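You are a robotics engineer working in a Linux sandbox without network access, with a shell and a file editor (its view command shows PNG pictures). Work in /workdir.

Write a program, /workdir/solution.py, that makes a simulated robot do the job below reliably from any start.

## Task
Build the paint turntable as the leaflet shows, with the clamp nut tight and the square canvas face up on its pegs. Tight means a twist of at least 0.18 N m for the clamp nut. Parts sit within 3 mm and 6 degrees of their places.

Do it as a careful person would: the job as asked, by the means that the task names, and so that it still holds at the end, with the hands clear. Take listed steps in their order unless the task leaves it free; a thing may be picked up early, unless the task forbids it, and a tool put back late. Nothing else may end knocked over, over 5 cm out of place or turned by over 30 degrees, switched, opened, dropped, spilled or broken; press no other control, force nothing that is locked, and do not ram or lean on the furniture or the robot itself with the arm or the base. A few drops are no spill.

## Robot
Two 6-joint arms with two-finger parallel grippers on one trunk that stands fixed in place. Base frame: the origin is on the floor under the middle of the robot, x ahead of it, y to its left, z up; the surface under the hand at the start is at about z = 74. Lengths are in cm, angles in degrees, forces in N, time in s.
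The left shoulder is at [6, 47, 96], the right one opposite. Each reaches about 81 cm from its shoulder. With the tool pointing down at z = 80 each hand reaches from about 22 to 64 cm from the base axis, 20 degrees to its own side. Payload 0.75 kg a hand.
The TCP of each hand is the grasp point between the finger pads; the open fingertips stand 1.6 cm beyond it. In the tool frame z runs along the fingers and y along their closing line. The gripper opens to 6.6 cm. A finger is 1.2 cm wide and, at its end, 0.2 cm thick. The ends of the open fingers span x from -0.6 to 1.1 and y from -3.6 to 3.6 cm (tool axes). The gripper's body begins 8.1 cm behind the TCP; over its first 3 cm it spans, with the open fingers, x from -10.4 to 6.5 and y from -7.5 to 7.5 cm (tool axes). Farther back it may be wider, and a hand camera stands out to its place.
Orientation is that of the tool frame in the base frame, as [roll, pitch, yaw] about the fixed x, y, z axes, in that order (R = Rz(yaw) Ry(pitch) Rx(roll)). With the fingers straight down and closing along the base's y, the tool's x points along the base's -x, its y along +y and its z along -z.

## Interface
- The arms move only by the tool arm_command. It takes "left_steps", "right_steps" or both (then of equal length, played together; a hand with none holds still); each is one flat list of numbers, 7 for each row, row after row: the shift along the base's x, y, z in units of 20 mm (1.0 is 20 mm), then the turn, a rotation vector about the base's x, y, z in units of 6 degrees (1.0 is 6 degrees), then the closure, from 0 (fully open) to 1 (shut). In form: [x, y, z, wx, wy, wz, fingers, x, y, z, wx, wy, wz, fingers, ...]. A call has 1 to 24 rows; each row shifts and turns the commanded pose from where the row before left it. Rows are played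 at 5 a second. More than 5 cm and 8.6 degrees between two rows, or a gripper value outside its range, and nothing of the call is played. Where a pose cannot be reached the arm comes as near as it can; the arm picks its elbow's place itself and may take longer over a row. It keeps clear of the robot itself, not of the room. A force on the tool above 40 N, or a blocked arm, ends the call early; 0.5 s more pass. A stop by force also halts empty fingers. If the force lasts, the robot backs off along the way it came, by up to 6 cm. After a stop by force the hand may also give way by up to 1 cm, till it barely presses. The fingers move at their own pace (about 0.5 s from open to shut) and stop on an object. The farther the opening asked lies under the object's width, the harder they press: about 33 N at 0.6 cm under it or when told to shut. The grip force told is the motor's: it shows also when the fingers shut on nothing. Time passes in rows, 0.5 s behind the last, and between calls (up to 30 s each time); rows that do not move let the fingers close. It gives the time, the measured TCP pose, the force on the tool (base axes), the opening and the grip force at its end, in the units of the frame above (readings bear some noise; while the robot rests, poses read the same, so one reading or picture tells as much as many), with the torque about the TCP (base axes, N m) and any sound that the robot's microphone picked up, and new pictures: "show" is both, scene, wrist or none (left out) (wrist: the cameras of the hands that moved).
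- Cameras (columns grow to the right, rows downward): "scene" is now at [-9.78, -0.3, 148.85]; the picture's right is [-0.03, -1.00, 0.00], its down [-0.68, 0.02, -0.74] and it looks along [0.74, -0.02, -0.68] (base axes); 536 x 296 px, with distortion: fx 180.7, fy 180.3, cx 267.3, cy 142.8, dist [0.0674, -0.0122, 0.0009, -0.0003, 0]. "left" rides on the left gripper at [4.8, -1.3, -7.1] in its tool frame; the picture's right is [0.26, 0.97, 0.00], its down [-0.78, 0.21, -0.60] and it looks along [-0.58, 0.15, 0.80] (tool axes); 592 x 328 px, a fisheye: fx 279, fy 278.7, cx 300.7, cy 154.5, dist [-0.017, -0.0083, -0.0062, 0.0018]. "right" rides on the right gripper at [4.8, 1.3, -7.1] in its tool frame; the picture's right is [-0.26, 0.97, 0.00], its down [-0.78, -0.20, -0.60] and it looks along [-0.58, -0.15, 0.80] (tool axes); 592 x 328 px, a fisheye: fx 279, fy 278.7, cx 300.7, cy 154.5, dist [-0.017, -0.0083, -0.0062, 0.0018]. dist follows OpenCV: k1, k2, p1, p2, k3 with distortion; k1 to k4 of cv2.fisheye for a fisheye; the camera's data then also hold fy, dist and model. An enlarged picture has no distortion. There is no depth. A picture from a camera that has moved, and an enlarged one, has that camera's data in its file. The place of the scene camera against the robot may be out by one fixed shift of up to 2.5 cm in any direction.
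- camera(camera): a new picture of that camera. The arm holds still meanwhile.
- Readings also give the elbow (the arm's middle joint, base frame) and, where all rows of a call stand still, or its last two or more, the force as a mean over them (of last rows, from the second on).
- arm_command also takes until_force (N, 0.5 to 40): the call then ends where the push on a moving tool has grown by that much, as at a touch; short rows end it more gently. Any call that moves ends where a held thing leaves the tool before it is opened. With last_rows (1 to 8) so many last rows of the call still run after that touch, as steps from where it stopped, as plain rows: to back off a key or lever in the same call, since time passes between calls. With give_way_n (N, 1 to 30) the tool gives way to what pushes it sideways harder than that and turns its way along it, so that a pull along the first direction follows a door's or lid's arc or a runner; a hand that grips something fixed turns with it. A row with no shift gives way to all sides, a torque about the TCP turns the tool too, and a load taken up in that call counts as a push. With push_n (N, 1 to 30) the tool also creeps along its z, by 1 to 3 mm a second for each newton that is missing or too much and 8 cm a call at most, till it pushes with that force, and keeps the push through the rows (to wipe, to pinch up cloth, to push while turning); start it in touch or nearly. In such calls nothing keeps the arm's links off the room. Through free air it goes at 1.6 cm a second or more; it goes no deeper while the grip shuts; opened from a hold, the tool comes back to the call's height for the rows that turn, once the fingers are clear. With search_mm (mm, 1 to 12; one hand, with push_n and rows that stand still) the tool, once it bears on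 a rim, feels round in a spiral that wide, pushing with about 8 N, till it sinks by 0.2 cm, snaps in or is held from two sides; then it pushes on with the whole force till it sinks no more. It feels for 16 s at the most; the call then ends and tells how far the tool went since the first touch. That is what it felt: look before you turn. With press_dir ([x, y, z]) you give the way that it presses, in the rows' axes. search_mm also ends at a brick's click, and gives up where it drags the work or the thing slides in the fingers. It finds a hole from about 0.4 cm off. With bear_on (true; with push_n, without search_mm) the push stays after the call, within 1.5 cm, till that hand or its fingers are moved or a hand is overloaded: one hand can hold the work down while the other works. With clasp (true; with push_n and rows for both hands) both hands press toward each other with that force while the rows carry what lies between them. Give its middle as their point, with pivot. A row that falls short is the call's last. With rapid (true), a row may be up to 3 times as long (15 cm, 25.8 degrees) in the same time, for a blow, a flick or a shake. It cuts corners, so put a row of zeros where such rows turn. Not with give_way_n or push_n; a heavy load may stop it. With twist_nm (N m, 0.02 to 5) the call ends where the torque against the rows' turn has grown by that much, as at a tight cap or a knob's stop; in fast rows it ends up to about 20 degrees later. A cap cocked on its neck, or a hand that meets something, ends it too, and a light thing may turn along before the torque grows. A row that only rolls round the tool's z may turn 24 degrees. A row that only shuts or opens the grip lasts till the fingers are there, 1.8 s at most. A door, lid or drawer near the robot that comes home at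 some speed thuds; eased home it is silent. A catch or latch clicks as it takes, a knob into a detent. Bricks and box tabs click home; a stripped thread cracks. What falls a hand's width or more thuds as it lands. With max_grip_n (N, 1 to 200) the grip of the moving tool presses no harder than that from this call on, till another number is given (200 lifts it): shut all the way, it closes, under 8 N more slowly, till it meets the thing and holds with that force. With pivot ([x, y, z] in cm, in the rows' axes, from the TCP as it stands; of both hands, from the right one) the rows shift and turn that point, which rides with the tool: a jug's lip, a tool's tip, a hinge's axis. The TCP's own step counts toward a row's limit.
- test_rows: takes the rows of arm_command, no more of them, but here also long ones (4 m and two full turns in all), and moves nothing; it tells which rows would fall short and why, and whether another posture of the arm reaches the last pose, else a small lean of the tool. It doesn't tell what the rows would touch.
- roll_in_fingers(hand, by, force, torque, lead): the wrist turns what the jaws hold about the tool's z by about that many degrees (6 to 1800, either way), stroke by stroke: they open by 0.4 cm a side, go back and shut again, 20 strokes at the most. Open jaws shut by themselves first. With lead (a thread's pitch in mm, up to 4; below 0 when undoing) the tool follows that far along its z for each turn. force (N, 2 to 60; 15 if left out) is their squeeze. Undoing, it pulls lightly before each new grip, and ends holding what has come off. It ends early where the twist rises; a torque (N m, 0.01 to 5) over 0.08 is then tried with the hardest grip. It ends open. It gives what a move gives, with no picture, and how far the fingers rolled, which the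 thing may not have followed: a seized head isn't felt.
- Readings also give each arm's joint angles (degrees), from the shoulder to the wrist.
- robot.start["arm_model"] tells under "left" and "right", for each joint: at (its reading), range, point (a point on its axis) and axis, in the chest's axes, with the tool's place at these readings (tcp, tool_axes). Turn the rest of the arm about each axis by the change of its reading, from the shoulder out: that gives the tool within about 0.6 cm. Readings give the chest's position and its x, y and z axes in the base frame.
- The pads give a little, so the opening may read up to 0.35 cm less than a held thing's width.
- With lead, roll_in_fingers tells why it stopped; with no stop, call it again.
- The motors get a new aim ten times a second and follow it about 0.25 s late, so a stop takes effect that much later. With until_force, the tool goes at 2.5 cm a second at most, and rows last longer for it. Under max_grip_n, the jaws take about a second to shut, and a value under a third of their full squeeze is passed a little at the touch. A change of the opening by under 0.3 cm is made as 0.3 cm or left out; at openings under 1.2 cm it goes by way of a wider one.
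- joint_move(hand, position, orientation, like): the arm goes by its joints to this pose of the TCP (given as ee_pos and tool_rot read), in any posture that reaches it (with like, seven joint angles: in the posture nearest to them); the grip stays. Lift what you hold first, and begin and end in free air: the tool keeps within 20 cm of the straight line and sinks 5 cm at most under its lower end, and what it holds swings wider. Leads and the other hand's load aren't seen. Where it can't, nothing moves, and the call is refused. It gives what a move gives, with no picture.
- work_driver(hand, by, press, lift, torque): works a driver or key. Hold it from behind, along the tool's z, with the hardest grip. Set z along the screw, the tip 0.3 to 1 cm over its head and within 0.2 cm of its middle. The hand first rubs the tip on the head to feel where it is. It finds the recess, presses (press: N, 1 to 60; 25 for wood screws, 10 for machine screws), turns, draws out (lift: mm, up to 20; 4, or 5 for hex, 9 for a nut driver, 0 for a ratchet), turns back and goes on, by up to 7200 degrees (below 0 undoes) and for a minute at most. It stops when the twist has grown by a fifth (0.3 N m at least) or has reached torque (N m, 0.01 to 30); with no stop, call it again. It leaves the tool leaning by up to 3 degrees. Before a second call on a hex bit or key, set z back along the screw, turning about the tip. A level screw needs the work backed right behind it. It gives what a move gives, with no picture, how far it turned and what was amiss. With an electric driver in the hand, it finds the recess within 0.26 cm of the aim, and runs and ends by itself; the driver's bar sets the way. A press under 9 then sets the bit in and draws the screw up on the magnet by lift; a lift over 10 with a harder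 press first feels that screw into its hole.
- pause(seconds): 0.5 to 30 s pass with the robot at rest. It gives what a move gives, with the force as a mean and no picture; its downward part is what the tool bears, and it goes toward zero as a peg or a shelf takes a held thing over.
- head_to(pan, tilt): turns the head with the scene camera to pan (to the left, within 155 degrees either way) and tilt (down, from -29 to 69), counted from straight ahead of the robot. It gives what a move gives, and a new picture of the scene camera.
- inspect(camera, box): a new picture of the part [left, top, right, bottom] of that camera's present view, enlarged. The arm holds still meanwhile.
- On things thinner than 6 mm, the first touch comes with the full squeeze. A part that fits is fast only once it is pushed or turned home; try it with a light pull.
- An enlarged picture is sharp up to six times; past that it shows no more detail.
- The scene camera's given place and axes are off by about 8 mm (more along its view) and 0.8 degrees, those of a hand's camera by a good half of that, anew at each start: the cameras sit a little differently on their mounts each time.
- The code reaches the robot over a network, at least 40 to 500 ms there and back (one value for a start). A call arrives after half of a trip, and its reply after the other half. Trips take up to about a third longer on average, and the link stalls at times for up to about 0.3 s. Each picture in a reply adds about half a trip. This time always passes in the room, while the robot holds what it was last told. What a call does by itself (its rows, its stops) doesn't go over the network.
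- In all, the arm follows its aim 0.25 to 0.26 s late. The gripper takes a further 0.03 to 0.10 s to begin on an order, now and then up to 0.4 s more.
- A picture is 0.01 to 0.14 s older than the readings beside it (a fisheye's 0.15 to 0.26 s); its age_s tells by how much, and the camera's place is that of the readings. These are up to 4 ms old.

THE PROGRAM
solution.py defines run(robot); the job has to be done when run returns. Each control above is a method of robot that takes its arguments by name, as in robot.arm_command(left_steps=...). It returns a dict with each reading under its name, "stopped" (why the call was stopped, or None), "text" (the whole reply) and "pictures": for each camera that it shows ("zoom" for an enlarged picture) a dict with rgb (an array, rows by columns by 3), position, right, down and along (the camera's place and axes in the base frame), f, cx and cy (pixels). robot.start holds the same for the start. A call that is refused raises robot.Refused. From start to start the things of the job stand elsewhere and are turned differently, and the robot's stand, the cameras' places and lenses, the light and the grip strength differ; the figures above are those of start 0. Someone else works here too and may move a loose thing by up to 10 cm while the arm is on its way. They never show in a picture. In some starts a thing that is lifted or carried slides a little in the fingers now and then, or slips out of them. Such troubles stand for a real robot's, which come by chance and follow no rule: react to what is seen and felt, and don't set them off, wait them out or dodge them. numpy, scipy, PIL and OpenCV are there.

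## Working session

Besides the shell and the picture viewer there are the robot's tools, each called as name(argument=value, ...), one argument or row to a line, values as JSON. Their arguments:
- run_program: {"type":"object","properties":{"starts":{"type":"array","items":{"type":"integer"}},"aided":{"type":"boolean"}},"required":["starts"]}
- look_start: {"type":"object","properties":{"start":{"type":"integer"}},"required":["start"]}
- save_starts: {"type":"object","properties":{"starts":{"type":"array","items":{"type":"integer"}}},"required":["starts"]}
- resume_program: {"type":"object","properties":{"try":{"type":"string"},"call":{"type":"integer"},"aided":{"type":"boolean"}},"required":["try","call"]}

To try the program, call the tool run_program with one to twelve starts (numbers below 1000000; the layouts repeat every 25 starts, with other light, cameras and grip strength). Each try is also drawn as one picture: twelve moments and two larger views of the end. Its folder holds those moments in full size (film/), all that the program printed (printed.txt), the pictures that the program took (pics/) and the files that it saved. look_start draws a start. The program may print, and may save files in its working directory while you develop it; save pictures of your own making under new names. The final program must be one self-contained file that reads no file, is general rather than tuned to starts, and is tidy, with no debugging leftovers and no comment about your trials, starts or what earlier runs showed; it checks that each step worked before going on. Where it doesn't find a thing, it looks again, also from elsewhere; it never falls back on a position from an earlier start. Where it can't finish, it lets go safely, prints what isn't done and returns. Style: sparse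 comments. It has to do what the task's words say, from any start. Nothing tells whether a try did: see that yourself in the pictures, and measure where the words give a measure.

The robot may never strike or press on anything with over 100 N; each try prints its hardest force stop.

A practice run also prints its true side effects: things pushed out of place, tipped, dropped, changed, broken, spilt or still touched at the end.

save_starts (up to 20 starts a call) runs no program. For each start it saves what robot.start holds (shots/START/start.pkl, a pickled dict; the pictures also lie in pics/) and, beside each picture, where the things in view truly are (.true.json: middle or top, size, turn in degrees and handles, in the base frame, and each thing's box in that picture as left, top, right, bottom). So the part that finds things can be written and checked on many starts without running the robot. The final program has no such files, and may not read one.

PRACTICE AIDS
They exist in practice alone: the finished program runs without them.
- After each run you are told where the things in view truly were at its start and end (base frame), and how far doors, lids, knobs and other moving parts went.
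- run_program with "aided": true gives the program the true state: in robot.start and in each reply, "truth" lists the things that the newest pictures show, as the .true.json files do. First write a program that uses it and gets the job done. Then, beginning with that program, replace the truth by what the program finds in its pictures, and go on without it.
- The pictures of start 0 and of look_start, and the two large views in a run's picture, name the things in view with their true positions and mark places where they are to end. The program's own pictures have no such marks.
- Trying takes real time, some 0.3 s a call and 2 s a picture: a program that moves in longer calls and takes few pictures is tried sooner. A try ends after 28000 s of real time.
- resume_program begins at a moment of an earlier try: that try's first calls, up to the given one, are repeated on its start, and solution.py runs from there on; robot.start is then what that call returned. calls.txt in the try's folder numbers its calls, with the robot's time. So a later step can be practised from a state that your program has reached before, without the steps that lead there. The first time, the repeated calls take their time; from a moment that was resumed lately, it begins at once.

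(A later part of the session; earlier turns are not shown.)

```bash
cd /workdir && cat src/l_job.py src/e_arm.py
```

```text
# ---------------------------------------------------------------- the job

class Job(Finisher):

    def set_up(self):
        self.find_station()
        self.calibrate()
        self.align_head()
        self.survey()

    def is_home(self, hand, seat, sure):
        """Whether a loose part is seen in its seat. One that hangs above it is noted, to be taken again."""
        part, height = self.sight_part(hand, seat, seat.entry + 0.3)
        home = height < (seat.safe + 0.1 if seat.kind in (BEARING, NUT) else 0.3)
        if part.score > 0.42 and not home:
            self.things.append(part)
        return part.score > sure and home

    def install(self, seats):
        """Puts a loose part into one of the seats, unless an earlier try left it there, and checks that it stays."""
        leg, kind = self.leg, seats[0].kind
        if leg:
            self.hover(leg.hand, apply(self.place_of(leg.seat), EZ * (leg.seat.entry + 2)))
        if not (leg and self.is_home(leg.hand, leg.seat, 0.42 if self.found(kind) else 0.28)):
            leg = self.fetch(seats)
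            self.insert(leg.hand, leg.seat, leg.tool)
            self.let_go(leg.hand)
            if not self.is_home(leg.hand, leg.seat, 0.25):
                raise Trouble(f"the {kind.name} did not stay in its place")
        self.things = [thing for thing in self.things if thing.kind is not kind or kind.count > 1]
        return leg.seat

    def press_bearing(self):
        """Presses the bearing down its spindle with both fingertips, as upright as the reach allows."""
        options = []
        for hand, lean in itertools.product(self.hands, range(0, 41, 2)):
            R = tool_axes(heading(self.base[:3, 3] - hand.shoulder), lean * DEG)
            tip = np.array([0.2 + 0.5 * min(lean / 6, 1), 0, FINGERTIP[2]])
            strain = max(hand.strain(hand.joints(pose(apply(self.base, z * EZ) - R @ tip, R))) for z in (2.5, 8.5))
            if strain < 0.95:
                options.append((lean / 10 + strain, hand, R, tip))
        _, hand, R, tip = min(options, key=first)
        self.park(self.other(hand))
        hand.closure = 0.0
        self.travel(hand, pose(apply(self.base, 9 * EZ) - R @ tip, R))
        for _ in range(4):
            bearing, height = self.sight_part(hand, BEARING_SEAT, 3.0)
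            if bearing.score < 0.25:
                raise Trouble("the bearing is not on its spindle")
            if height < 0.12:
                self.on_base.append(Thing(BEARING, BEARING_SEAT.T))
                return
            top = apply(self.base, EZ * HUB_SEAT) + 0.08 * flat(heading(self.base[:3, 3] - hand.shoulder)) * (R[2, 2] > -0.99)
            hand.fingers(2.0)
            hand.settle(pose(top + EZ * (height + 0.5) - R @ tip, R), 0.08, tip)
            self.press(hand, R, tip, top, 30)
            hand.go(pose(apply(self.base, 9 * EZ) - R @ tip, R), step=1.5, free=False)
            hand.fingers(OPENING)
        raise Trouble("the bearing does not go down")

    def fit_bearing(self):
        self.install([BEARING_SEAT])
        self.press_bearing()

    def fit_hub(self):
        if self.wanted(HUB):
            self.install([HUB_PLACE])
            self.on_rotor.append(Thing(HUB, pose()))
            self.sight_rotor(self.leg.hand, QUARTER)

    def fit_yellow(self):
        seat = self.install(YELLOW_SEATS)
        self.rotor = self.rotor @ spin(heading(seat.T[:3, 0]))
        self.on_rotor.append(Thing(YELLOW, YELLOW_SEATS[0].T))

    def fit(self, seat):
        self.install([seat])
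        self.on_rotor.append(Thing(seat.kind, seat.T))

    def fit_nut(self):
        self.install([NUT_SEAT])
        self.tighten()
        self.on_rotor.append(Thing(NUT, NUT_SEAT.T))

    def empty_holes(self):
        return [seat for seat in PEG_SEATS
                if not any(thing.kind is PEG and np.linalg.norm(thing.T[:3, 3] - seat.T[:3, 3]) < 1 for thing in self.on_rotor)]

    def count_pegs(self):
        self.park()
        views = [self.witness()]
        seen = [seat for seat in PEG_SEATS for peg in [self.sight_built(views, seat, 0.9)]
                if peg.score > 0.5 and peg.T[2, 3] < self.place_of(seat)[2, 3] + 0.6]
        self.on_rotor = [thing for thing in self.on_rotor if thing.kind is not PEG] + [Thing(PEG, seat.T) for seat in seen]

    def fit_pegs(self):
        while self.empty_holes():
            self.leg = None
            seat = self.install(self.empty_holes())
            self.on_rotor.append(Thing(PEG, seat.T))
        self.turn_to(45 * DEG, 3 * DEG, np.pi)
        self.count_pegs()
        if self.empty_holes():
            raise Trouble("a peg has left its hole")

    def free_hands(self):
        """Draws the hands back. They set down a loose part, but keep hold of a wall or the canvas."""
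        for hand in self.hands:
            hand.rest()
            if hand.held and not hand.gripping(hand.held.kind.width):
                hand.held = None
            if hand.held:
                self.lift(hand, 4.5)
                if hand.held.kind in LOOSE:
                    self.leg = None
                    self.set_aside(hand)
            elif hand.T[2, 3] < BOARD + 18:
                hand.fingers(min(hand.gap + 1, OPENING))
                hand.go(shifted(hand.T, retreat(hand.T) * 4.5), step=1.5, free=False)

    def recover(self):
        """Frees the hands and looks anew at all that may have changed."""
        self.free_hands()
        self.park()
        self.witness()
        if self.on_rotor:
            hand = self.nearer(self.base[:3, 3])
            self.hover(hand, apply(self.base, 8 * EZ), 9)
            self.sight_rotor(hand, QUARTER)
        if not self.wanted(NUT):
            self.count_pegs()
        self.survey()

    def persist(self, step, recover):
        """Does a step, and after a setback tries it again."""
        for attempt in range(9):
            try:
                if attempt:
                    recover()
                step()
                self.leg, self.most_strain = None, 1.0
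                return True
            except Exception as trouble:
                print("Setback:", trouble)
                if not isinstance(trouble, Trouble): import traceback; traceback.print_exc(file=sys.stdout)  #dev
        return False

    def steps(self):
        """For each step what is amiss without it, how it is done, and how the robot recovers from a setback in it."""
        loose = [("the thrust bearing is not pressed home", self.fit_bearing),
                 ("the hub is not fitted", self.fit_hub),
                 ("the yellow arm is not fitted", self.fit_yellow),
                 ("the blue arm is not fitted", lambda: self.fit(BLUE_SEAT)),
                 ("the washer is not fitted", lambda: self.fit(WASHER_SEAT)),
                 ("the clamp nut is not tight", self.fit_nut),
                 ("the pegs are not all in", self.fit_pegs)]
        panels = [("the canvas is not on its pegs", self.lay_canvas),
                  ("the far wall is not in", lambda: self.stand_wall(3)),
                  ("the right wall is not in", lambda: self.stand_wall(2)),
                  ("the left wall is not in", lambda: self.stand_wall(0)),
                  ("the near wall is not in", lambda: self.stand_wall(1))]
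        return [(*step, self.recover) for step in loose] + [(*step, self.free_hands) for step in panels]

    def review(self):
        """What of the finished work is no longer in its place."""
        views = self.witnesses()
        seats = [("the canvas", CANVAS_SEAT)] + [("a wall", wall_seat(side)) for side in range(4)]
        return [f"{name} has left its place" for name, seat in seats for part in [self.sight_built(views, seat, 1.5)]
                if part.score < 0.4 or np.linalg.norm(offset(part.T, self.place_of(seat))[:3]) > 0.5]

    def withdraw(self):
        """Puts back what is still held and parks the hands."""
        self.free_hands()
        if self.right.held:
            self.put_down(self.right, self.leg.thing.T, self.leg.thing.T @ self.leg.G)
        self.park()


def run(robot):
    job = Job(robot)
    steps = job.steps()
    if job.persist(job.set_up, job.free_hands):
        while steps and job.persist(*steps[0][1:]):
            steps.pop(0)
    undone = [step[0] for step in steps]
    if not undone:
        job.persist(lambda: undone.extend(job.review()), job.free_hands)
    if not job.persist(job.withdraw, job.free_hands):
        undone.append("the hands are not clear")
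    print("Not done: " + "; ".join(undone) + "." if undone else "The turntable is built.")
# ---------------------------------------------------------------- the arms

UPPER, FOREARM, HAND = np.array([5.955, 0, 30.0]), 30.0, 19.98
JOINT_LOW, JOINT_HIGH = np.array([[-172, -102, 13, -170, -102, -170], [172, 70, 172, 170, 122, 170]]) * DEG
STIFFNESS = np.array([67, 410, 350, 120, 57, 16]) * 100.0
OPENING, UTMOST_STRAIN = 6.6, 1.18
FINE = (1, 1, 0.3, 3, 3, 3)


def about_y(a):
    return np.array([[np.cos(a), 0, np.sin(a)], [0, 1, 0], [-np.sin(a), 0, np.cos(a)]])


def about_z(a):
    return np.array([[np.cos(a), -np.sin(a), 0], [np.sin(a), np.cos(a), 0], [0, 0, 1]])


def forward(shoulder, q):
    upper = about_z(q[0]) @ about_y(q[1])
    fore = upper @ about_y(q[2])
    tool = fore @ about_z(q[3]) @ about_y(q[4]) @ about_z(q[5])
    return pose(shoulder + upper @ UPPER + fore[:, 2] * FOREARM + tool[:, 2] * HAND, tool)


def inverse(shoulder, T):
    wrist = T[:3, 3] - T[:3, 2] * HAND - shoulder
    upper, kink = np.linalg.norm(UPPER), np.arctan2(UPPER[0], UPPER[2])
    bend = np.arccos(np.clip((wrist @ wrist - upper ** 2 - FOREARM ** 2) / (2 * upper * FOREARM), -1, 1))
    lift = (np.arctan2(np.hypot(*wrist[:2]), wrist[2]) - kink
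            - np.arctan2(FOREARM * np.sin(bend), upper + FOREARM * np.cos(bend)))
    M = (about_z(heading(wrist)) @ about_y(lift + bend + kink)).T @ T[:3, :3]
    roll, pitch, twist = np.arctan2(M[1, 2], M[0, 2]), np.arccos(np.clip(M[2, 2], -1, 1)), np.arctan2(M[2, 1], -M[2, 0])
    return np.array([heading(wrist), lift, bend + kink, roll, pitch, twist])


def jacobian(shoulder, q, point=(0, 0, 0)):
    """How a point of the tool shifts and how the tool turns with each joint."""
    T, waist = forward(shoulder, q), about_z(q[0])
    fore = waist @ about_y(q[1] + q[2]) @ about_z(q[3])
    axes = np.array([EZ, waist[:, 1], waist[:, 1], fore[:, 2], fore[:, 1], T[:3, 2]])
    centres = [shoulder, shoulder, elbow(shoulder, q)] + [apply(T, -HAND * EZ)] * 3
    return np.vstack([np.cross(axes, apply(T, point) - centres).T, axes.T])


def elbow(shoulder, q):
    return shoulder + about_z(q[0]) @ about_y(q[1]) @ UPPER


def between(A, B, step=3.0, turn_step=6 * DEG):
    """Poses along the straight way from A to B, without A."""
    way = offset(B, A)
    n = int(max(np.linalg.norm(way[:3]) / step, np.linalg.norm(way[3:]) / turn_step)) + 1
    return [nudged(A, way * k / n) for k in range(1, n + 1)]


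class Friction:
    """Learns by how many degrees the command has to lead each joint.

    The state holds the command's lasting offset (6) and passing twist (3), and for each joint a passing bias,
    its sag per N m of weight, and its friction band either way, at rest and per N m.
    """

    PASSING = np.array([0.22, 0.22, 0.22, 0.06, 0.15, 0.15, 0.15, 0.15, 0.15])
    SCATTER = np.array([0.07, 0.11, 0.18, 0.22, 0.2, 0.22])

    def __init__(self, shoulder):
        self.shoulder = shoulder
        sag, band, loaded = [0, 0.15, 0.08, 0.26, 0.54, 0], [0.06, 0.39, 0.24, 0.08, 0.12, 0.08], [0, 0.055, 0.025, 0, 0.1, 0]
        self.state = np.r_[np.zeros(15), sag, band, loaded]
        self.cov = np.diag(np.r_[np.full(6, 0.4), self.PASSING, 0.15 * self.state[15:]] ** 2)

    def terms(self, q, way):
        weight = 0.125 * jacobian(self.shoulder, q, -14 * EZ)[2]
        weight[1] -= 0.09 * (about_y(q[1]) @ UPPER)[0]
        J = jacobian(self.shoulder, q)
        back = np.linalg.solve(J.T @ J + 1e-3 * np.eye(6), J.T)
        twist = back[:, 3:] @ forward(self.shoulder, q)[:3, :3]
        way = np.diag(np.broadcast_to(way, 6))
        return np.hstack([back[:, :3] / DEG, twist, twist, np.eye(6), np.diag(weight), way, way * np.abs(weight)])

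    def lead(self, q, way):
        return self.terms(q, way) @ self.state * DEG

    def fade(self, travel):
        kept = np.ones(len(self.state))
        kept[6:15] = np.exp(-np.repeat([0.23, 0.04], [3, 6]) - 0.1 * travel / DEG)
        self.state, self.cov = self.state * kept, self.cov * np.outer(kept, kept)
        self.cov[6:15, 6:15] += np.diag((1 - kept[6:15] ** 2) * self.PASSING ** 2)

    def lose_track(self):
        self.cov[:6, :6] += 0.6 ** 2 * np.eye(6)

    def learn(self, q, way, short):
        """`short` tells how far each joint fell short of its goal q. What falls far short counts for little."""
        short = short / DEG
        went = np.where(way != 0, way, -np.sign(short) * (np.abs(short) > self.SCATTER))
        rows, used = self.terms(q, went), went != 0
        surprise = (short + (self.terms(q, way) - rows) @ self.state)[used]
        spread = rows[used] @ self.cov @ rows[used].T + np.diag(self.SCATTER[used] ** 2)
        spread += np.diag(np.maximum(surprise ** 2 / 6 - np.diag(spread), 0))
        gain = self.cov @ rows[used].T @ np.linalg.inv(spread)
        self.state, self.cov = self.state + gain @ surprise, self.cov - gain @ rows[used] @ self.cov


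class Arm:
    """One arm, moved in true poses: `zero` holds what its joint readings lack of the truth."""

    def __init__(self, robot, name):
        self.robot, self.name, self.side = robot, name, 1 if name == "left" else -1
        self.shoulder = np.array([6.0, 47 * self.side, robot.start["chest position"][2]])
        self.zero, self.friction = np.zeros(6), Friction(self.shoulder)
        self.closure, self.squeeze = 0.0, 200
        self.take(robot.start)
        self.aim = self.led(self.read, 0)

    def take(self, reply):
        """Blends the rounded readings into one set of joint angles."""
        told = {key[len(self.name) + 1:]: value for key, value in reply.items() if key.startswith(self.name + "_")}
        self.told = pose(told["ee_pos"], Rotation.from_euler("xyz", told["tool_rot"], degrees=True).as_matrix())
        q = np.delete(told["joint angles"], 2) * DEG * np.where([1, 0, 0, 1, 0, 1], -self.side, 1)
        weight = np.repeat([1 / 0.012, 1 / (0.05 * DEG)], 3)
        J = jacobian(self.shoulder, q) * weight[:, None]
        miss = offset(self.told, forward(self.shoulder, q)) * weight
        self.read = q + np.linalg.solve(J.T @ J + np.eye(6) / (0.03 * DEG) ** 2, J.T @ miss)
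        self.gap, self.grip_force, self.reply = told["finger_gap"], told["gripper_force"], reply

    @property
    def T(self):
        return forward(self.shoulder, self.read + self.zero)

    def joints(self, T):
        return inverse(self.shoulder, T) - self.zero

    def strain(self, q):
        """0 for an easy posture, over 1 for one that is too near a joint's limit for fine work."""
        room = np.minimum(q - JOINT_LOW, JOINT_HIGH - q).min() / DEG
        return max(max(55 - q[2] / DEG, 0) ** 2 / 24 ** 2, (22 - room) / 18, (35 - q[4] / DEG) / 21)

    def led(self, q, way):
        """The commanded pose that brings the joints to q when they come the given way."""
        return forward(self.shoulder, q + self.friction.lead(q, way))

    def play(self, aims, **options):
        """Sends the commanded pose through `aims`."""
        poses = [self.aim]
        for aim in aims:
            poses += between(poses[-1], aim, 4.8, 8.4 * DEG)
        rows = [np.r_[offset(b, a) / ([2] * 3 + [6 * DEG] * 3), self.closure] for a, b in zip(poses, poses[1:])]
        for k in range(0, len(rows), 24):
            steps = [float(v) for v in np.concatenate(rows[k:k + 24])]
            self.take(self.robot.arm_command(**{self.name + "_steps": steps}, max_grip_n=self.squeeze, **options))
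            if self.reply["stopped"]:
                self.aim = self.led(self.read, 0)
                self.friction.lose_track()
                raise Trouble(f"the {self.name} arm was stopped: {self.reply['stopped']}")
        self.aim = poses[-1]

    def follow(self, path, free=True):
        """Moves through joint angles, leading each joint by its friction, and eases off at the end."""
        aims, way = [], np.zeros(6)
        self.friction.fade(np.abs(np.array(path) - self.read).max())
        for q, last in zip(path, [self.read] + path):
            way = np.where(np.abs(q - last) > 0.02 * DEG, np.sign(q - last), way)
            aims.append(self.led(q, way))
        self.play(aims + aims[-1:] * 2 + [self.led(path[-1], 0)])
        if free:
            self.friction.learn(path[-1], way, path[-1] - self.read)

    def go(self, *stops, step=3.0, free=True):
        poses = [self.T]
        for T in stops:
            poses += between(poses[-1], T, step)
        path = [self.joints(T) for T in poses[1:]]
        if (np.array(path) < JOINT_LOW + 5 * DEG).any() or (np.array(path) > JOINT_HIGH).any():
            raise Trouble(f"the {self.name} arm cannot reach that far")
        self.follow(path, free)

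    def error(self, T, point, weight):
        return offset(T @ pose(point), self.T @ pose(point)) * weight

    def inch(self, T, point=(0, 0, 0), weight=FINE, free=True, sinking=False):
        """A small move with those joints that gain more than their stick-slip spoils."""
        J = jacobian(self.shoulder, self.read + self.zero, point) * np.array(weight)[:, None]
        scatter = np.array([0.08, 0.1 * (not sinking), 0.14, 0.12, 0.12, 0.12]) * DEG
        error, options = self.error(T, point, weight), []
        for used in list(itertools.product((0, 1), repeat=6))[1:]:
            K = J * used
            step = np.linalg.solve(K.T @ K + 1e-2 * np.eye(6), K.T @ error)
            options.append((((K @ step - error) ** 2).sum() + ((K * scatter) ** 2).sum(), step))
        self.follow([self.read + min(options, key=first)[1]], free)

    def lean_on(self, T, force, point):
        """Moves a point of the tool toward its place in T while it exerts a force, and stays under load."""
        J = jacobian(self.shoulder, self.read + self.zero, point)
        step = np.linalg.solve(J, self.error(T, point, 1)) + J[:3].T @ force / STIFFNESS
        self.play([self.led(self.read + step, np.clip(step / (0.15 * DEG), -1, 1))] * 3)

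    def settle(self, T, within=0.06, point=(0, 0, 0), weight=FINE, tries=7, free=True):
        for _ in range(tries):
            miss = np.linalg.norm(self.error(T, point, weight))
            if miss < within:
                return True
            self.go(T, free=free) if miss > 0.5 else self.inch(T, point, weight, free)
        return False

    def fingers(self, gap, squeeze=200):
        self.closure, self.squeeze = float(np.clip(1 - gap / OPENING, 0, 1)), squeeze
        self.play([self.aim] * 3)

    def rest(self, seconds=0.5):
        self.take(self.robot.pause(seconds=seconds))
```

```bash
cd /workdir && cat src/c_models.py src/d_vision.py head.py
```

```text
# ---------------------------------------------------------------- the kit's parts and the gripper

PLATE, POST, BOSS, HUB_SEAT, SPINDLE, SLOT = 1.2, 4.0, 1.8, 2.8, 4.6, 12.8


def post_model():
    cheeks = [Hull([np.r_[(u, SLOT + side * v)[::way], z] for u in (9.8, 12.2)
                    for v, z in ((0.59, PLATE), (0.59, POST), (0.385, POST), (0.18, POST - 0.2), (0.18, PLATE))], True)
              for side in (-1, 1) for way in (-1, 1)]
    return Solid([Block((12.21, 12.21, PLATE), (13.39, 13.39, POST))] + cheeks, step=0.25)


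def finger_corners(gap, side):
    blade = [(-0.306, 0, 1.7), (0.7, 0, 1.7), (-0.289, 0.181, 1.7), (0.683, 0.181, 1.7),
             (-2.342, 0.567, -4), (1.3, 0.567, -4), (1.825, 2.694, -4), (-1.5, 2.694, -4)]
    root = [(x, u, z) for x, z in ((1.5, -3.5), (2.1, -4.0), (2.2, -8), (-3.3, -8), (-2.3, -3.8)) for u in (0.5, 2.9)]
    return [(np.array(piece) + [0, gap / 2 - 0.01, 0]) * [1, side, 1] for piece in (blade, root)]


class Fingers(Solid):
    """Both fingers in the tool's frame; only the blades' clean edges count as outline."""

    def __init__(self, gap):
        super().__init__([Hull(finger_corners(gap, side)[0]) for side in (-1, 1)], step=0.07)

    def edges(self, eye):
        found = super().edges(eye)
        return found[(found[:, 2] > -1.8) | ((found[:, 0] < 0) & (found[:, 2] > -3.9))]


PLATE_MODEL = Solid([Block((-14.47, -14.47, 0.3), (14.47, 14.47, PLATE - 0.03))], step=0.25)
SPINDLE_MODEL = Solid([Round(PLATE, 1.66, 2.2), Round(1.66, BOSS, 2.2, 2.06), Round(BOSS, 4.4, 0.6), Round(4.4, SPINDLE, 0.6, 0.46)], step=0.12)
POST_MODEL = post_model()
BASE = Group([(PLATE_MODEL, pose()), (SPINDLE_MODEL, pose())] + [(POST_MODEL, spin(k * np.pi / 2)) for k in range(4)])


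FINE_STEP = 0.09
ARM_HALF, ARM_HEIGHT, PEG_HOLE, PIN, SHOULDER = 8.8, 1.2, 6.4, 1.05, 3.28
FLANGE, SQUARE, STUD = 2.5, 3.65, 5.3
WALL_HALF, WALL_HEIGHT, CANVAS_HALF, CANVAS_HEIGHT = 11.95, 11.0, 7.6, 1.66


def square(half, z):
    return loop([(half, half, z), (half, -half, z), (-half, -half, z), (-half, half, z)], FINE_STEP)


def ring_model(height, radius, bevel, bore, chamfer):
    rims = [circle(EZ * z, r, 0.05) for z, r in ((chamfer, bore), (height - chamfer, bore), (height, bore + chamfer))]
    body = Round(0, height - bevel, radius, radius, bore, chamfer)
    return Solid([body, Round(height - bevel, height, radius, radius - bevel, bore + chamfer)], rims, 0.07)


def arm_model(z0, z1):
    ends = [Block((side * 1.24, -1.2, 0), (side * ARM_HALF, 1.2, ARM_HEIGHT - 0.02)) for side in (-1, 1)]
    holes = [circle([x, 0, z], 0.416, FINE_STEP) for x in (-PEG_HOLE, PEG_HOLE) for z in (0, ARM_HEIGHT - 0.02)]
    return Solid(ends + [Block((-1.24, -1.2, z0), (1.24, 1.2, z1))], holes + [square(0.63, z0), square(0.63, z1)], 0.2)


BEARING_MODEL = ring_model(1.0, 1.6, 0.07, 0.635, 0.105)
WASHER_MODEL = ring_model(0.49, 1.4, 0.05, 0.43, 0.06)
NUT_MODEL = Solid([Round(0, 1.3, 1.572, 1.572, 0.43, 0.01)], [circle(EZ * z, 0.43, 0.04) for z in (0, 1.3)], 0.07)
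HUB_MODEL = Solid([Round(0, 1.95, 1.5), Round(1.95, FLANGE, 2.4), Round(SQUARE, 5.13, 0.375), Round(5.13, STUD, 0.375, 0.26)],
                  step=FINE_STEP)
SQUARE_MODEL = Solid([Hull([(x * half, y * half, z) for half, z in ((0.6, FLANGE), (0.6, 3.53), (0.49, SQUARE))
                            for x in (-1, 1) for y in (-1, 1)], True)], step=0.05)
PEG_MODEL = Solid([Round(0, PIN, 0.38), Round(PIN, SHOULDER, 1.15), Round(SHOULDER, 3.76, 0.4), Round(3.76, 4.3, 0.4, 0.15)],
                  step=FINE_STEP)
YELLOW_MODEL, BLUE_MODEL = arm_model(0, 0.575), arm_model(0.605, ARM_HEIGHT - 0.02)
WALL_MODEL = Solid([Block((-WALL_HALF, -0.15, 0), (WALL_HALF, 0.15, WALL_HEIGHT))], step=0.3)
CANVAS_MODEL = Solid([Block((-CANVAS_HALF, -CANVAS_HALF, 0), (CANVAS_HALF, CANVAS_HALF, CANVAS_HEIGHT))],
                     [square(5.2, 0)[::3]], 0.3)
BOARD_MODEL = Solid([Block((-17, -44, TABLE - BOARD), (17, 44, 0))], step=0.6)
LEAFLET_MODEL = Solid([Hull([(x, y, z) for x, z in ((0, 0), (14.4, 26.3), (14.4, 0)) for y in (-21.5, 21.5)])], step=0.7)
PLATFORM_MODEL = Solid([Block((-25, -61, 70), (17.8, 61, 83.4))])
TABLE_MODEL = Solid([Block((18, -150, 0), (150, 150, TABLE))])
SIDE_WALL_MODEL = Solid([Block((-150, -150, -50), (150, -59, 150))])
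HOLDER_MODEL = Solid([Round(0, 1.2, 1.25)])
RACKED_WALLS = [pose([0, -17.9 - 4.5 * k, 0]) for k in range(4)]
RACKED_CANVAS = pose([0, -38.43, CANVAS_HALF], turn(-EX * np.pi / 2))
STATION = Group([(BASE, pose()), (BOARD_MODEL, pose()), (CANVAS_MODEL, RACKED_CANVAS)] + [(WALL_MODEL, T) for T in RACKED_WALLS])
COARSE_STATION = Group([(Solid(PLATE_MODEL.pieces, step=0.6), pose()), (BOARD_MODEL, pose()), (Solid(SPINDLE_MODEL.pieces, step=0.4), pose())]
                       + [(Solid([Block((9.8, 12.2, PLATE), (13.4, 13.4, POST)), Block((12.2, 9.8, PLATE), (13.4, 12.2, POST))], step=0.6),
                           spin(k * np.pi / 2)) for k in range(4)]
                       + [(Solid(WALL_MODEL.pieces, step=1.5), T) for T in RACKED_WALLS])


def ramp(value, zero, one):
    return np.clip((value - zero) / (one - zero), 0, 1)


# Colours go by log ratios (red to green, blue to green, brightness to that of the wood) and by the glare that washes them out.
COLOURS = {
    "yellow": lambda r, b, light, glare: ramp(b - 0.28 * glare, -0.42, -0.6) * ramp(r + 0.1 * glare, -0.03, 0.05) * ramp(r, 0.55, 0.4),
    "blue": lambda r, b, light, glare: ramp(r - 0.05 * glare, -0.1, -0.22) * ramp(b + 0.25 * glare, 0.14, 0.26),
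    "red": lambda r, b, light, glare: ramp(r, 0.3, 0.48) * ramp(b, -0.36, -0.2) * ramp(b, 0.3, 0.15),
    "dark": lambda r, b, light, glare: (ramp(r - b + 0.25 * (light + 0.6).clip(-1, 0), 0.34, 0.18) * ramp(r, -0.16, -0.07)
                                        * ramp(light, -0.15, -0.45)),
    "metal": lambda r, b, light, glare: (ramp(r - b + 0.15 * glare, 0.27, 0.13) * ramp(r, -0.15, -0.07)
                                         * (0.5 + 0.5 * ramp(light, -0.7, -0.3))),
}


FINGERTIP = np.array([0.2, 0, 1.7])
PAD = np.array([(x, 0, z) for z in np.linspace(0.3, 1.7, 15) for x in np.linspace(0.36 * z - 0.91, 0.88 - 0.105 * z, 9)])


def grasp(lean, low, high, floor, along=0.0):
    """A tool pose in a part's frame: the pads bear between the heights low and high, the tips stay above floor."""
    R = tool_axes(0, lean * DEG)
    pad = PAD @ R.T
    z = max(floor - pad[:, 2].min(), (low + high) / 2 - pad[:, 2].mean())
    bearing = pad[np.abs(z + pad[:, 2] - (low + high) / 2) < (high - low) / 2]
    return pose([along - bearing[:, 0].mean(), 0, z], R)


class Kind:
    """A sort of part. Its origin is the middle of its underside as built in.

    It looks the same after 1/`fold` of a turn (0: after any), lies still at the tilts `rests`,
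    and is held across `width` by any of `grasps`.
    """

    def __init__(self, name, solid, width, grasps, colour=None, fold=0, rests=(0,), count=1):
        self.name, self.solid, self.width, self.grasps = name, solid, width, grasps
        self.colour, self.fold, self.count = colour, fold, count
        self.middle = (solid.bounds.lo + solid.bounds.hi) / 2
        self.radius = solid.bounds.hi[0]
        self.long = self.radius > 5
        self.lever = (3, 3, 3) if colour else (0.7 * self.radius, 0.7 * self.radius, self.radius)
        self.cloud = solid.cloud(0.8)
        self.feet = np.outer([-1, 1], EX) * self.radius * (width < 1)
        self.turns = [spin(a) for a in np.linspace(0, 2 * np.pi, fold or 24, endpoint=False)]
        headings = np.arange(0, 180, 5) if self.long else np.arange(0, 360, 20)
        self.rests = [turn(EZ * a * DEG) @ turn(EX * tilt * DEG) for tilt in rests for a in (headings if tilt or self.long else [0])]

    def nearest(self, goal, T):
        """Of the poses that look like goal, the one closest to T."""
        if not self.fold:
            return pose(goal[:3, 3], swing(T[:3, 2], goal[:3, 2]) @ T[:3, :3])
        return min((goal @ S for S in self.turns), key=lambda G: np.linalg.norm(offset(G, T)[3:]))


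LEANS = range(-30, 51, 8)
ARM_GRASPS = [grasp(lean, 0, ARM_HEIGHT, 0.18, along) for lean in LEANS for along in (-4.5, -2.9, 2.9, 4.5)]
EDGE_GRASPS = [pose(CANVAS_HEIGHT / 2 * EZ, turn(EX * side * np.pi / 2)) @ grasp(lean, 5.6, 7.2, 0, along)
               for lean in range(-40, 41, 10) for along in (-2, 0, 2) for side in (-1, 1)]
BEARING = Kind("thrust bearing", BEARING_MODEL, 3.2, [grasp(lean, 0, 1.0, 0.18) for lean in LEANS], "yellow")
HUB = Kind("hub", HUB_MODEL, 4.8, [grasp(lean, 1.95, FLANGE, 0.5) for lean in range(-62, 71, 8)], "metal", rests=(0, 65.3, 127))
YELLOW = Kind("yellow arm", YELLOW_MODEL, 2.4, ARM_GRASPS, "yellow", 2)
BLUE = Kind("blue arm", BLUE_MODEL, 2.4, ARM_GRASPS, "blue", 2)
WASHER = Kind("washer", WASHER_MODEL, 2.8, [grasp(lean, 0, 0.5, 0.06) for lean in LEANS], "dark")
NUT = Kind("clamp nut", NUT_MODEL, 3.2, [grasp(lean, 0, 1.3, 0.25) for lean in LEANS], "red")
PEG = Kind("peg", PEG_MODEL, 2.32, [grasp(lean, 1.4, SHOULDER, 1.4) for lean in range(-46, 100, 8)], "dark", rests=(0, 90), count=4)
CANVAS = Kind("canvas", CANVAS_MODEL, CANVAS_HEIGHT, EDGE_GRASPS, fold=4)
WALL = Kind("wall", WALL_MODEL, 0.3, [grasp(lean, 9.4, 10.8, 0, along) for lean in range(-32, 41, 8) for along in (-3, 0)],
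            fold=2, count=4)
LOOSE = (BEARING, HUB, YELLOW, BLUE, WASHER, NUT, PEG)
SLANTING_GRASPS = {kind: [grasp(lean, 0, height, 0.05) for lean in range(54, 90, 3)]
                   for kind, height in ((BEARING, 1.0), (WASHER, 0.5), (NUT, 1.3))}
SLANTING_GRASPS[HUB] = [grasp(side * lean, 1.95, FLANGE, -9) for lean in range(78, 179, 10) for side in (1, -1)]
SLANTING_GRASPS[PEG] = [grasp(lean, 1.4, SHOULDER, -9) for lean in range(108, 309, 10)]


class Thing:
    """A part at a pose. A `stray` one hangs at its seat without being home."""

    def __init__(self, kind, T, score=1.0, stray=False):
        self.kind, self.T, self.score, self.stray = kind, T, score, stray

    @property
    def middle(self):
        return apply(self.T, self.kind.middle)


class Seat:
    """Where a part belongs, on the turntable or on the base.

    So far above the seat the part catches on a rim unless it is in line (`rims`), is known to be in (`safe`), is best
    let go (`rest`) and may first touch (`entry`). It also finds its way in from anywhere in the box `mouth`.
    """

    def __init__(self, kind, T, rims, safe, rest=0.0, entry=None, turning=True, mouth=(0, 0, 0)):
        self.kind, self.T, self.turning, self.mouth = kind, T, turning, mouth
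        self.rims, self.safe, self.rest, self.entry = rims, safe, rest, entry or rims[0]


BEARING_SEAT = Seat(BEARING, pose(EZ * BOSS), [2.8], 2.68, 2.3, turning=False)
HUB_PLACE = Seat(HUB, pose(EZ * HUB_SEAT), [1.8], 1.0, turning=False)
YELLOW_SEATS = [Seat(YELLOW, pose(EZ * FLANGE) @ spin(k * np.pi / 2), [1.15], 0.7, entry=2.8) for k in range(2)]
BLUE_SEAT = Seat(BLUE, pose(EZ * FLANGE) @ spin(np.pi / 2), [1.2, 0.58], 0.3, entry=2.2)
WASHER_SEAT = Seat(WASHER, pose(EZ * (FLANGE + ARM_HEIGHT)), [1.6], 1.25, 1.05, mouth=(0.1, 0.1, 1.6))
NUT_SEAT = Seat(NUT, pose(EZ * (FLANGE + ARM_HEIGHT + 0.5)), [1.1], 1.0, 0.6)
PEG_SEATS = [Seat(PEG, spin(k * np.pi / 2) @ pose([PEG_HOLE, 0, FLANGE + ARM_HEIGHT - PIN]), [PIN], 0.88, 0.25) for k in range(4)]
# ---------------------------------------------------------------- pictures and outline fitting

class View:
    """A picture; T is the camera's pose as far as it is known, `blind` marks pixels not to be used."""

    def __init__(self, picture):
        self.rgb = np.asarray(picture["rgb"])
        tone = np.float32(255) * (self.rgb.astype(np.float32) / 255) ** np.float32(0.7)
        self.tone = cv2.GaussianBlur(tone, (0, 0), 0.8)
        axes = np.array([picture["right"], picture["down"], picture["along"]], float).T
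        self.T = pose(picture["position"], turn(rotvec(axes)))
        self.f = np.array([picture["f"], picture.get("fy", picture["f"])], float)
        self.centre = np.array([picture["cx"], picture["cy"]], float)
        self.model, self.dist = picture.get("model"), picture.get("dist")
        self.height, self.width = self.rgb.shape[:2]
        self.maps, self.body, self.screen, self.whole = {}, None, None, self
        self.blind = np.zeros((self.height, self.width), np.uint8)
        if self.model == "fisheye":
            self.centre -= 0.5
            v, u = np.mgrid[:self.height, :self.width]
            self.blind[np.hypot(u - self.width / 2, v - self.height / 2) > 0.48 * self.width] = 1

    def project(self, P):
        """Pixels of points given in the camera's axes."""
        if self.model == "fisheye":
            r = np.maximum(np.hypot(P[..., 0], P[..., 1]), 1e-9)
            t = np.minimum(np.arctan2(r, P[..., 2]), 1.35)
            k, s = self.dist, t * t
            xy = P[..., :2] * (t * (1 + s * (k[0] + s * (k[1] + s * (k[2] + s * k[3])))) / r)[..., None]
        else:
            xy = P[..., :2] / np.maximum(P[..., 2:], 1e-3)
            if self.model:
                s = np.minimum((xy ** 2).sum(-1, keepdims=True), 3.5)
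                xy = xy * (1 + s * (self.dist[0] + s * self.dist[1]))
        return self.centre + self.f * xy

    def pixels(self, points):
        return self.project(apply(inv(self.T), points))

    def usable(self, uv, margin=2):
        inside = ((uv >= margin) & (uv <= [self.width - 1 - margin, self.height - 1 - margin])).all(-1)
        at = np.where(inside[..., None], np.rint(uv), 0).astype(int)
        return inside & (self.blind[at[..., 1], at[..., 0]] == 0)

    def sample(self, image, uv):
        uv = uv.astype(np.float32)
        return cv2.remap(image, uv[..., 0], uv[..., 1], cv2.INTER_LINEAR, borderMode=cv2.BORDER_REPLICATE)


class Trace:
    """A body's outline laid over a picture, with the picture's edges found across it."""

    def __init__(self, view, body, T, reach, screen=None):
        eye = view.T[:3, 3]
        edges = body.edges(apply(inv(T), eye))
        world = moved(T, edges)
        self.all = len(edges)
        uv = view.pixels(world[:, :3])
        keep = view.usable(uv) & ((world[:, :3] - eye) @ view.T[:3, 2] > 1)
        for other in filter(None, (screen, view.screen)):
            keep &= ~other.hides(world[:, :3], eye)
        self.view, self.local, world, self.uv = view, edges[keep, :3], world[keep], uv[keep]
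        along = unit(view.pixels(world[:, :3] + 0.01 * world[:, 3:]) - self.uv)
        self.normal = along[:, ::-1] * [1, -1]
        self.shift, self.strength = np.zeros((2, len(along), 4))
        if len(along):
            self.find_edges(along, reach)

    def find_edges(self, along, reach):
        ticks = np.arange(-reach - 2, reach + 3)
        line = self.uv[:, None] + self.normal[:, None] * ticks[:, None]
        colour = sum(self.view.sample(self.view.tone, line + k * along[:, None]) for k in (-1.5, 0, 1.5)) / 3
        slope = np.linalg.norm(colour[:, 2:] - colour[:, :-2], axis=2) / 2
        a, b, c = slope[:, :-2], slope[:, 1:-1], slope[:, 2:]
        peak = np.where((b > a) & (b >= c) & self.view.usable(line[:, 2:-2], 0), b, 0)
        where = ticks[2:-2] + 0.5 * (a - c) / np.minimum(a - 2 * b + c, -1e-6)
        best = np.argsort(-peak, axis=1)[:, :4]
        self.shift = np.take_along_axis(where, best, 1)
        peak = np.maximum(np.take_along_axis(peak, best, 1) - 1.0, 0)
        self.strength = peak ** 2 / (peak ** 2 + 9.0)

    def across(self, T):
        return ((self.view.pixels(apply(T, self.local)) - self.uv) * self.normal).sum(1)

    def misses(self, T, spread):
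        """For each point the distance to its likeliest edge, and how well that edge matches."""
        gap = self.shift - self.across(T)[:, None]
        match = self.strength * np.exp(-0.5 * (gap / spread) ** 2)
        best = match.argmax(1)[:, None]
        return np.take_along_axis(gap, best, 1)[:, 0], np.take_along_axis(match, best, 1)[:, 0]

    def slopes(self, T):
        now = self.across(T)
        return np.array([self.across(nudged(T, x)) - now for x in np.eye(6) * 1e-4]).T * 1e4


class Fit:
    """The pose T at which a body's outline best matches the pictures, held near `prior` by `sigma`."""

    def __init__(self, views, body, start, sigma, reaches=(10, 4), prior=None, screen=None):
        self.T, self.score, self.count, self.seen = start, 0.0, 0, 0.0
        prior = start if prior is None else prior
        sigma = np.asarray(sigma, float)
        held = np.diag(1 / sigma ** 2) if sigma.ndim == 1 else np.linalg.inv(sigma)
        self.cov = np.linalg.inv(held)
        for reach in reaches:
            traces = [Trace(view, view.body or body, self.T, reach, screen) for view in views]
            whole = sum(t.all for t in traces)
            traces = [t for t in traces if len(t.uv)]
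            if sum(len(t.uv) for t in traces) < 12:
                self.score, self.count = 0.0, 0
                return
            J = np.vstack([t.slopes(self.T) for t in traces])
            for spread in np.maximum(reach * np.array([0.6, 0.5, 0.4, 0.3, 0.25, 0.2]), 0.8):
                miss, match = np.hstack([t.misses(self.T, spread) for t in traces])
                weight = match / (2 * spread) ** 2
                normal = J.T @ (J * weight[:, None]) + held
                self.T = nudged(self.T, np.linalg.solve(normal, J.T @ (weight * miss) - held @ offset(self.T, prior)))
        self.cov = np.linalg.inv(normal)
        match = np.hstack([t.misses(self.T, 1.0)[1] for t in traces])
        self.score, self.count, self.seen = match.mean(), len(match), len(match) / whole


def edge_maps(view, slack):
    """For eight directions, how clearly an edge runs across that direction near each pixel."""
    if slack not in view.maps:
        gx, gy = (cv2.Sobel(view.tone, cv2.CV_32F, a, 1 - a, ksize=3) / 8 for a in (1, 0))
        xx, xy, yy = (cv2.blur((a * b).sum(2), (3, 3)) for a, b in ((gx, gx), (gx, gy), (gy, gy)))
        disc = cv2.getStructuringElement(cv2.MORPH_ELLIPSE, (2 * slack + 1,) * 2)
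        maps = []
        for k in range(8):
            c, s = np.float32(np.cos(k * np.pi / 4)), np.float32(np.sin(k * np.pi / 4))
            aligned = np.maximum((xx - yy) * c + 2 * xy * s - 0.6 * (xx + yy), 0) * 2.5
            clear = aligned / (aligned + 25)
            maps.append(0.7 * cv2.dilate(clear, disc) + 0.3 * cv2.blur(clear, (slack + 1 | 1,) * 2))
        view.maps[slack] = np.where(view.blind, 0.25, np.array(maps))
    return view.maps[slack]


def search(view, body, poses, shifts, slack, keep=3, screen=None):
    """The best few of `poses` moved by any of `shifts`, by how much of the outline falls on edges."""
    maps, eye, found = edge_maps(view, slack), view.T[:3, 3], []
    for T in poses:
        world = moved(T, body.edges(apply(inv(T), eye)))
        for other in filter(None, (screen, view.screen)):
            world = world[~other.hides(world[:, :3], eye)]
        world = world[::len(world) // 150 + 1]
        if not len(world):
            continue
        along = view.pixels(world[:, :3] + 0.01 * world[:, 3:]) - view.pixels(world[:, :3])
        bins = np.rint(np.arctan2(-along[:, 0], along[:, 1]) / (np.pi / 8)).astype(int) % 8
        uv = np.rint(view.pixels(world[None, :, :3] + shifts[:, None])).astype(int)
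        at = np.clip(uv, 0, [view.width - 1, view.height - 1])
        score = np.where((at == uv).all(2), maps[bins, at[..., 1], at[..., 0]], 0.2).mean(1)
        for _ in range(keep):
            best = score.argmax()
            found.append((score[best], shifted(T, shifts[best])))
            score[np.abs(uv[:, ::8] - uv[best, ::8]).mean((1, 2)) < slack] = 0
    return [T for _, T in sorted(found, key=lambda item: -item[0])[:keep]]


def lattice(step, *halves):
    return np.array(list(itertools.product(*[step * np.arange(-int(h / step), int(h / step) + 1) for h in halves])))


import sys,time; sys.path.insert(0,'/workdir')
from dev import *
TRUE={'thrust bearing':'bearing','hub':'hub','yellow arm':'arm','blue arm':'arm','washer':'washer','clamp nut':'nut','peg':'peg','canvas':'square canvas','wall':'wall'}
def near_truth(b,kind,T,r): return [t for t in truth_of(b,TRUE[kind.name]) if np.linalg.norm(t[0]-apply(T,kind.middle))<r]
def note(b,tag,h,seat):
    T=h.T@h.held.T; G=seat.kind.nearest(b.place_of(seat),T)
    print(' *',b.robot.n,tag,seat.kind.name,show(offset(T,G)),'%.2f'%h.held.score,'gap',h.gap,apply(T,seat.kind.middle),near_truth(b,seat.kind,T,2.5))
    keep(b.last_view,f'{b.robot.n}_{tag}',(seat.kind.solid,T),(Group(b.turning_parts()),b.base@b.rotor) if seat.turning else (Group(b.fixed_parts()),b.base))
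    if seat.kind not in LOOSE: keep(b.last_wide,f'{b.robot.n}_{tag}w',(seat.kind.solid,T),(Group(b.fixed_parts()),b.base))
Builder.note=note
def _sp(s,a,r):
    keep(s.last_view,f'{s.robot.n}_sight',(a[1].kind.solid,r[0].T))
    return f'{s.robot.n} {a[1].kind.name} h %.2f score %.2f'%(r[1],r[0].score)+str(near_truth(s,a[1].kind,r[0].T,4))
def _sb(s,a,r):
    tag=f'{s.robot.n}_built{int(r.T[0,3])}{int(r.T[1,3])}'
    keep(s.last_view,tag,(r.kind.solid,r.T))
    if len(a[0])>1: keep(s.last_wide,tag+'w',(r.kind.solid,r.T))
    return f'{s.robot.n} {r.kind.name} {show(offset(r.T,s.place_of(a[1])))} score %.2f'%r.score+str(r.middle)+str(near_truth(s,r.kind,r.T,4))
def _pk(s,a,r):
    h=a[0]
    if r: keep(s.last_view,f'{s.robot.n}_held',(h.held.kind.solid,h.T@h.held.T))
    return f'{s.robot.n} {r}'+(f' gap {h.gap} score %.2f crooked {h.crooked()} '%h.held.score+str(show(offset(h.held.T,inv(a[2])))) if r else '')
def _spot(s,a,r):
    if not r or a[1].kind.long: keep(a[0],f'{s.robot.n}_spot',(a[1].kind.solid,a[1].T))
    return f'{s.robot.n} '+a[1].kind.name+' '+str(r)+' %.2f'%a[1].score+str(a[1].middle)+' tilt %.0f'%(angle_between(a[1].T[:3,2],EZ)/DEG)+str(near_truth(s,a[1].kind,a[1].T,3))
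class Tee:
    def __init__(s): s.f=open('log.txt','w',1); s.out=sys.stdout; s.short=[]
    def write(s,t): s.f.write(t)
    def flush(s): s.f.flush()
def watchers():
    watch(Fitter,'sight_part',_sp); watch(Finisher,'sight_built',_sb); watch(Handler,'pick',_pk); watch(Handler,'spot',_spot)
    watch(Handler,'check_base',lambda s,a,r:'%.2f'%r+str(show(offset(s.base,s.anchor))))
    watch(Handler,'check_rotor',lambda s,a,r:'%.2f'%r+str(show(offset(s.rotor,pose()))))
    watch(Handler,'press',lambda s,a,r:'%.2f'%r)
    watch(Handler,'survey',lambda s,a,r:' '.join('%s%s%.2f'%(t.kind.name[:4],t.middle.round(1),t.score) for t in s.things if t.kind in LOOSE))
def logged(robot,body):
    import traceback,resource
    tee=sys.stdout=Tee(); t0=time.time(); spy=Spy(robot); watchers()
    try: body(spy)
    except Exception: traceback.print_exc(file=sys.stdout)
    sys.stdout=tee.out; tee.f.close()
    lines=[l[:110] for l in open('log.txt').read().split('\n') if l.startswith(('Setback','Traceback','Not done','The turn','RESULT'))]
    print('\n'.join(lines[:7]+lines[7:][-1:]))
    print('calls',spy.n,'clock',spy.clock,'real %.0f cpu %.0f mem %d'%(time.time()-t0,time.process_time(),resource.getrusage(0).ru_maxrss/1000))
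_run=run
def full(robot):
    f=Job.persist; count=[0]
    def persist(s,*a):
        r=f(s,*a); save(s,f's{count[0]}'); count[0]+=1; return r
    Job.persist=persist
    logged(robot,_run)
```

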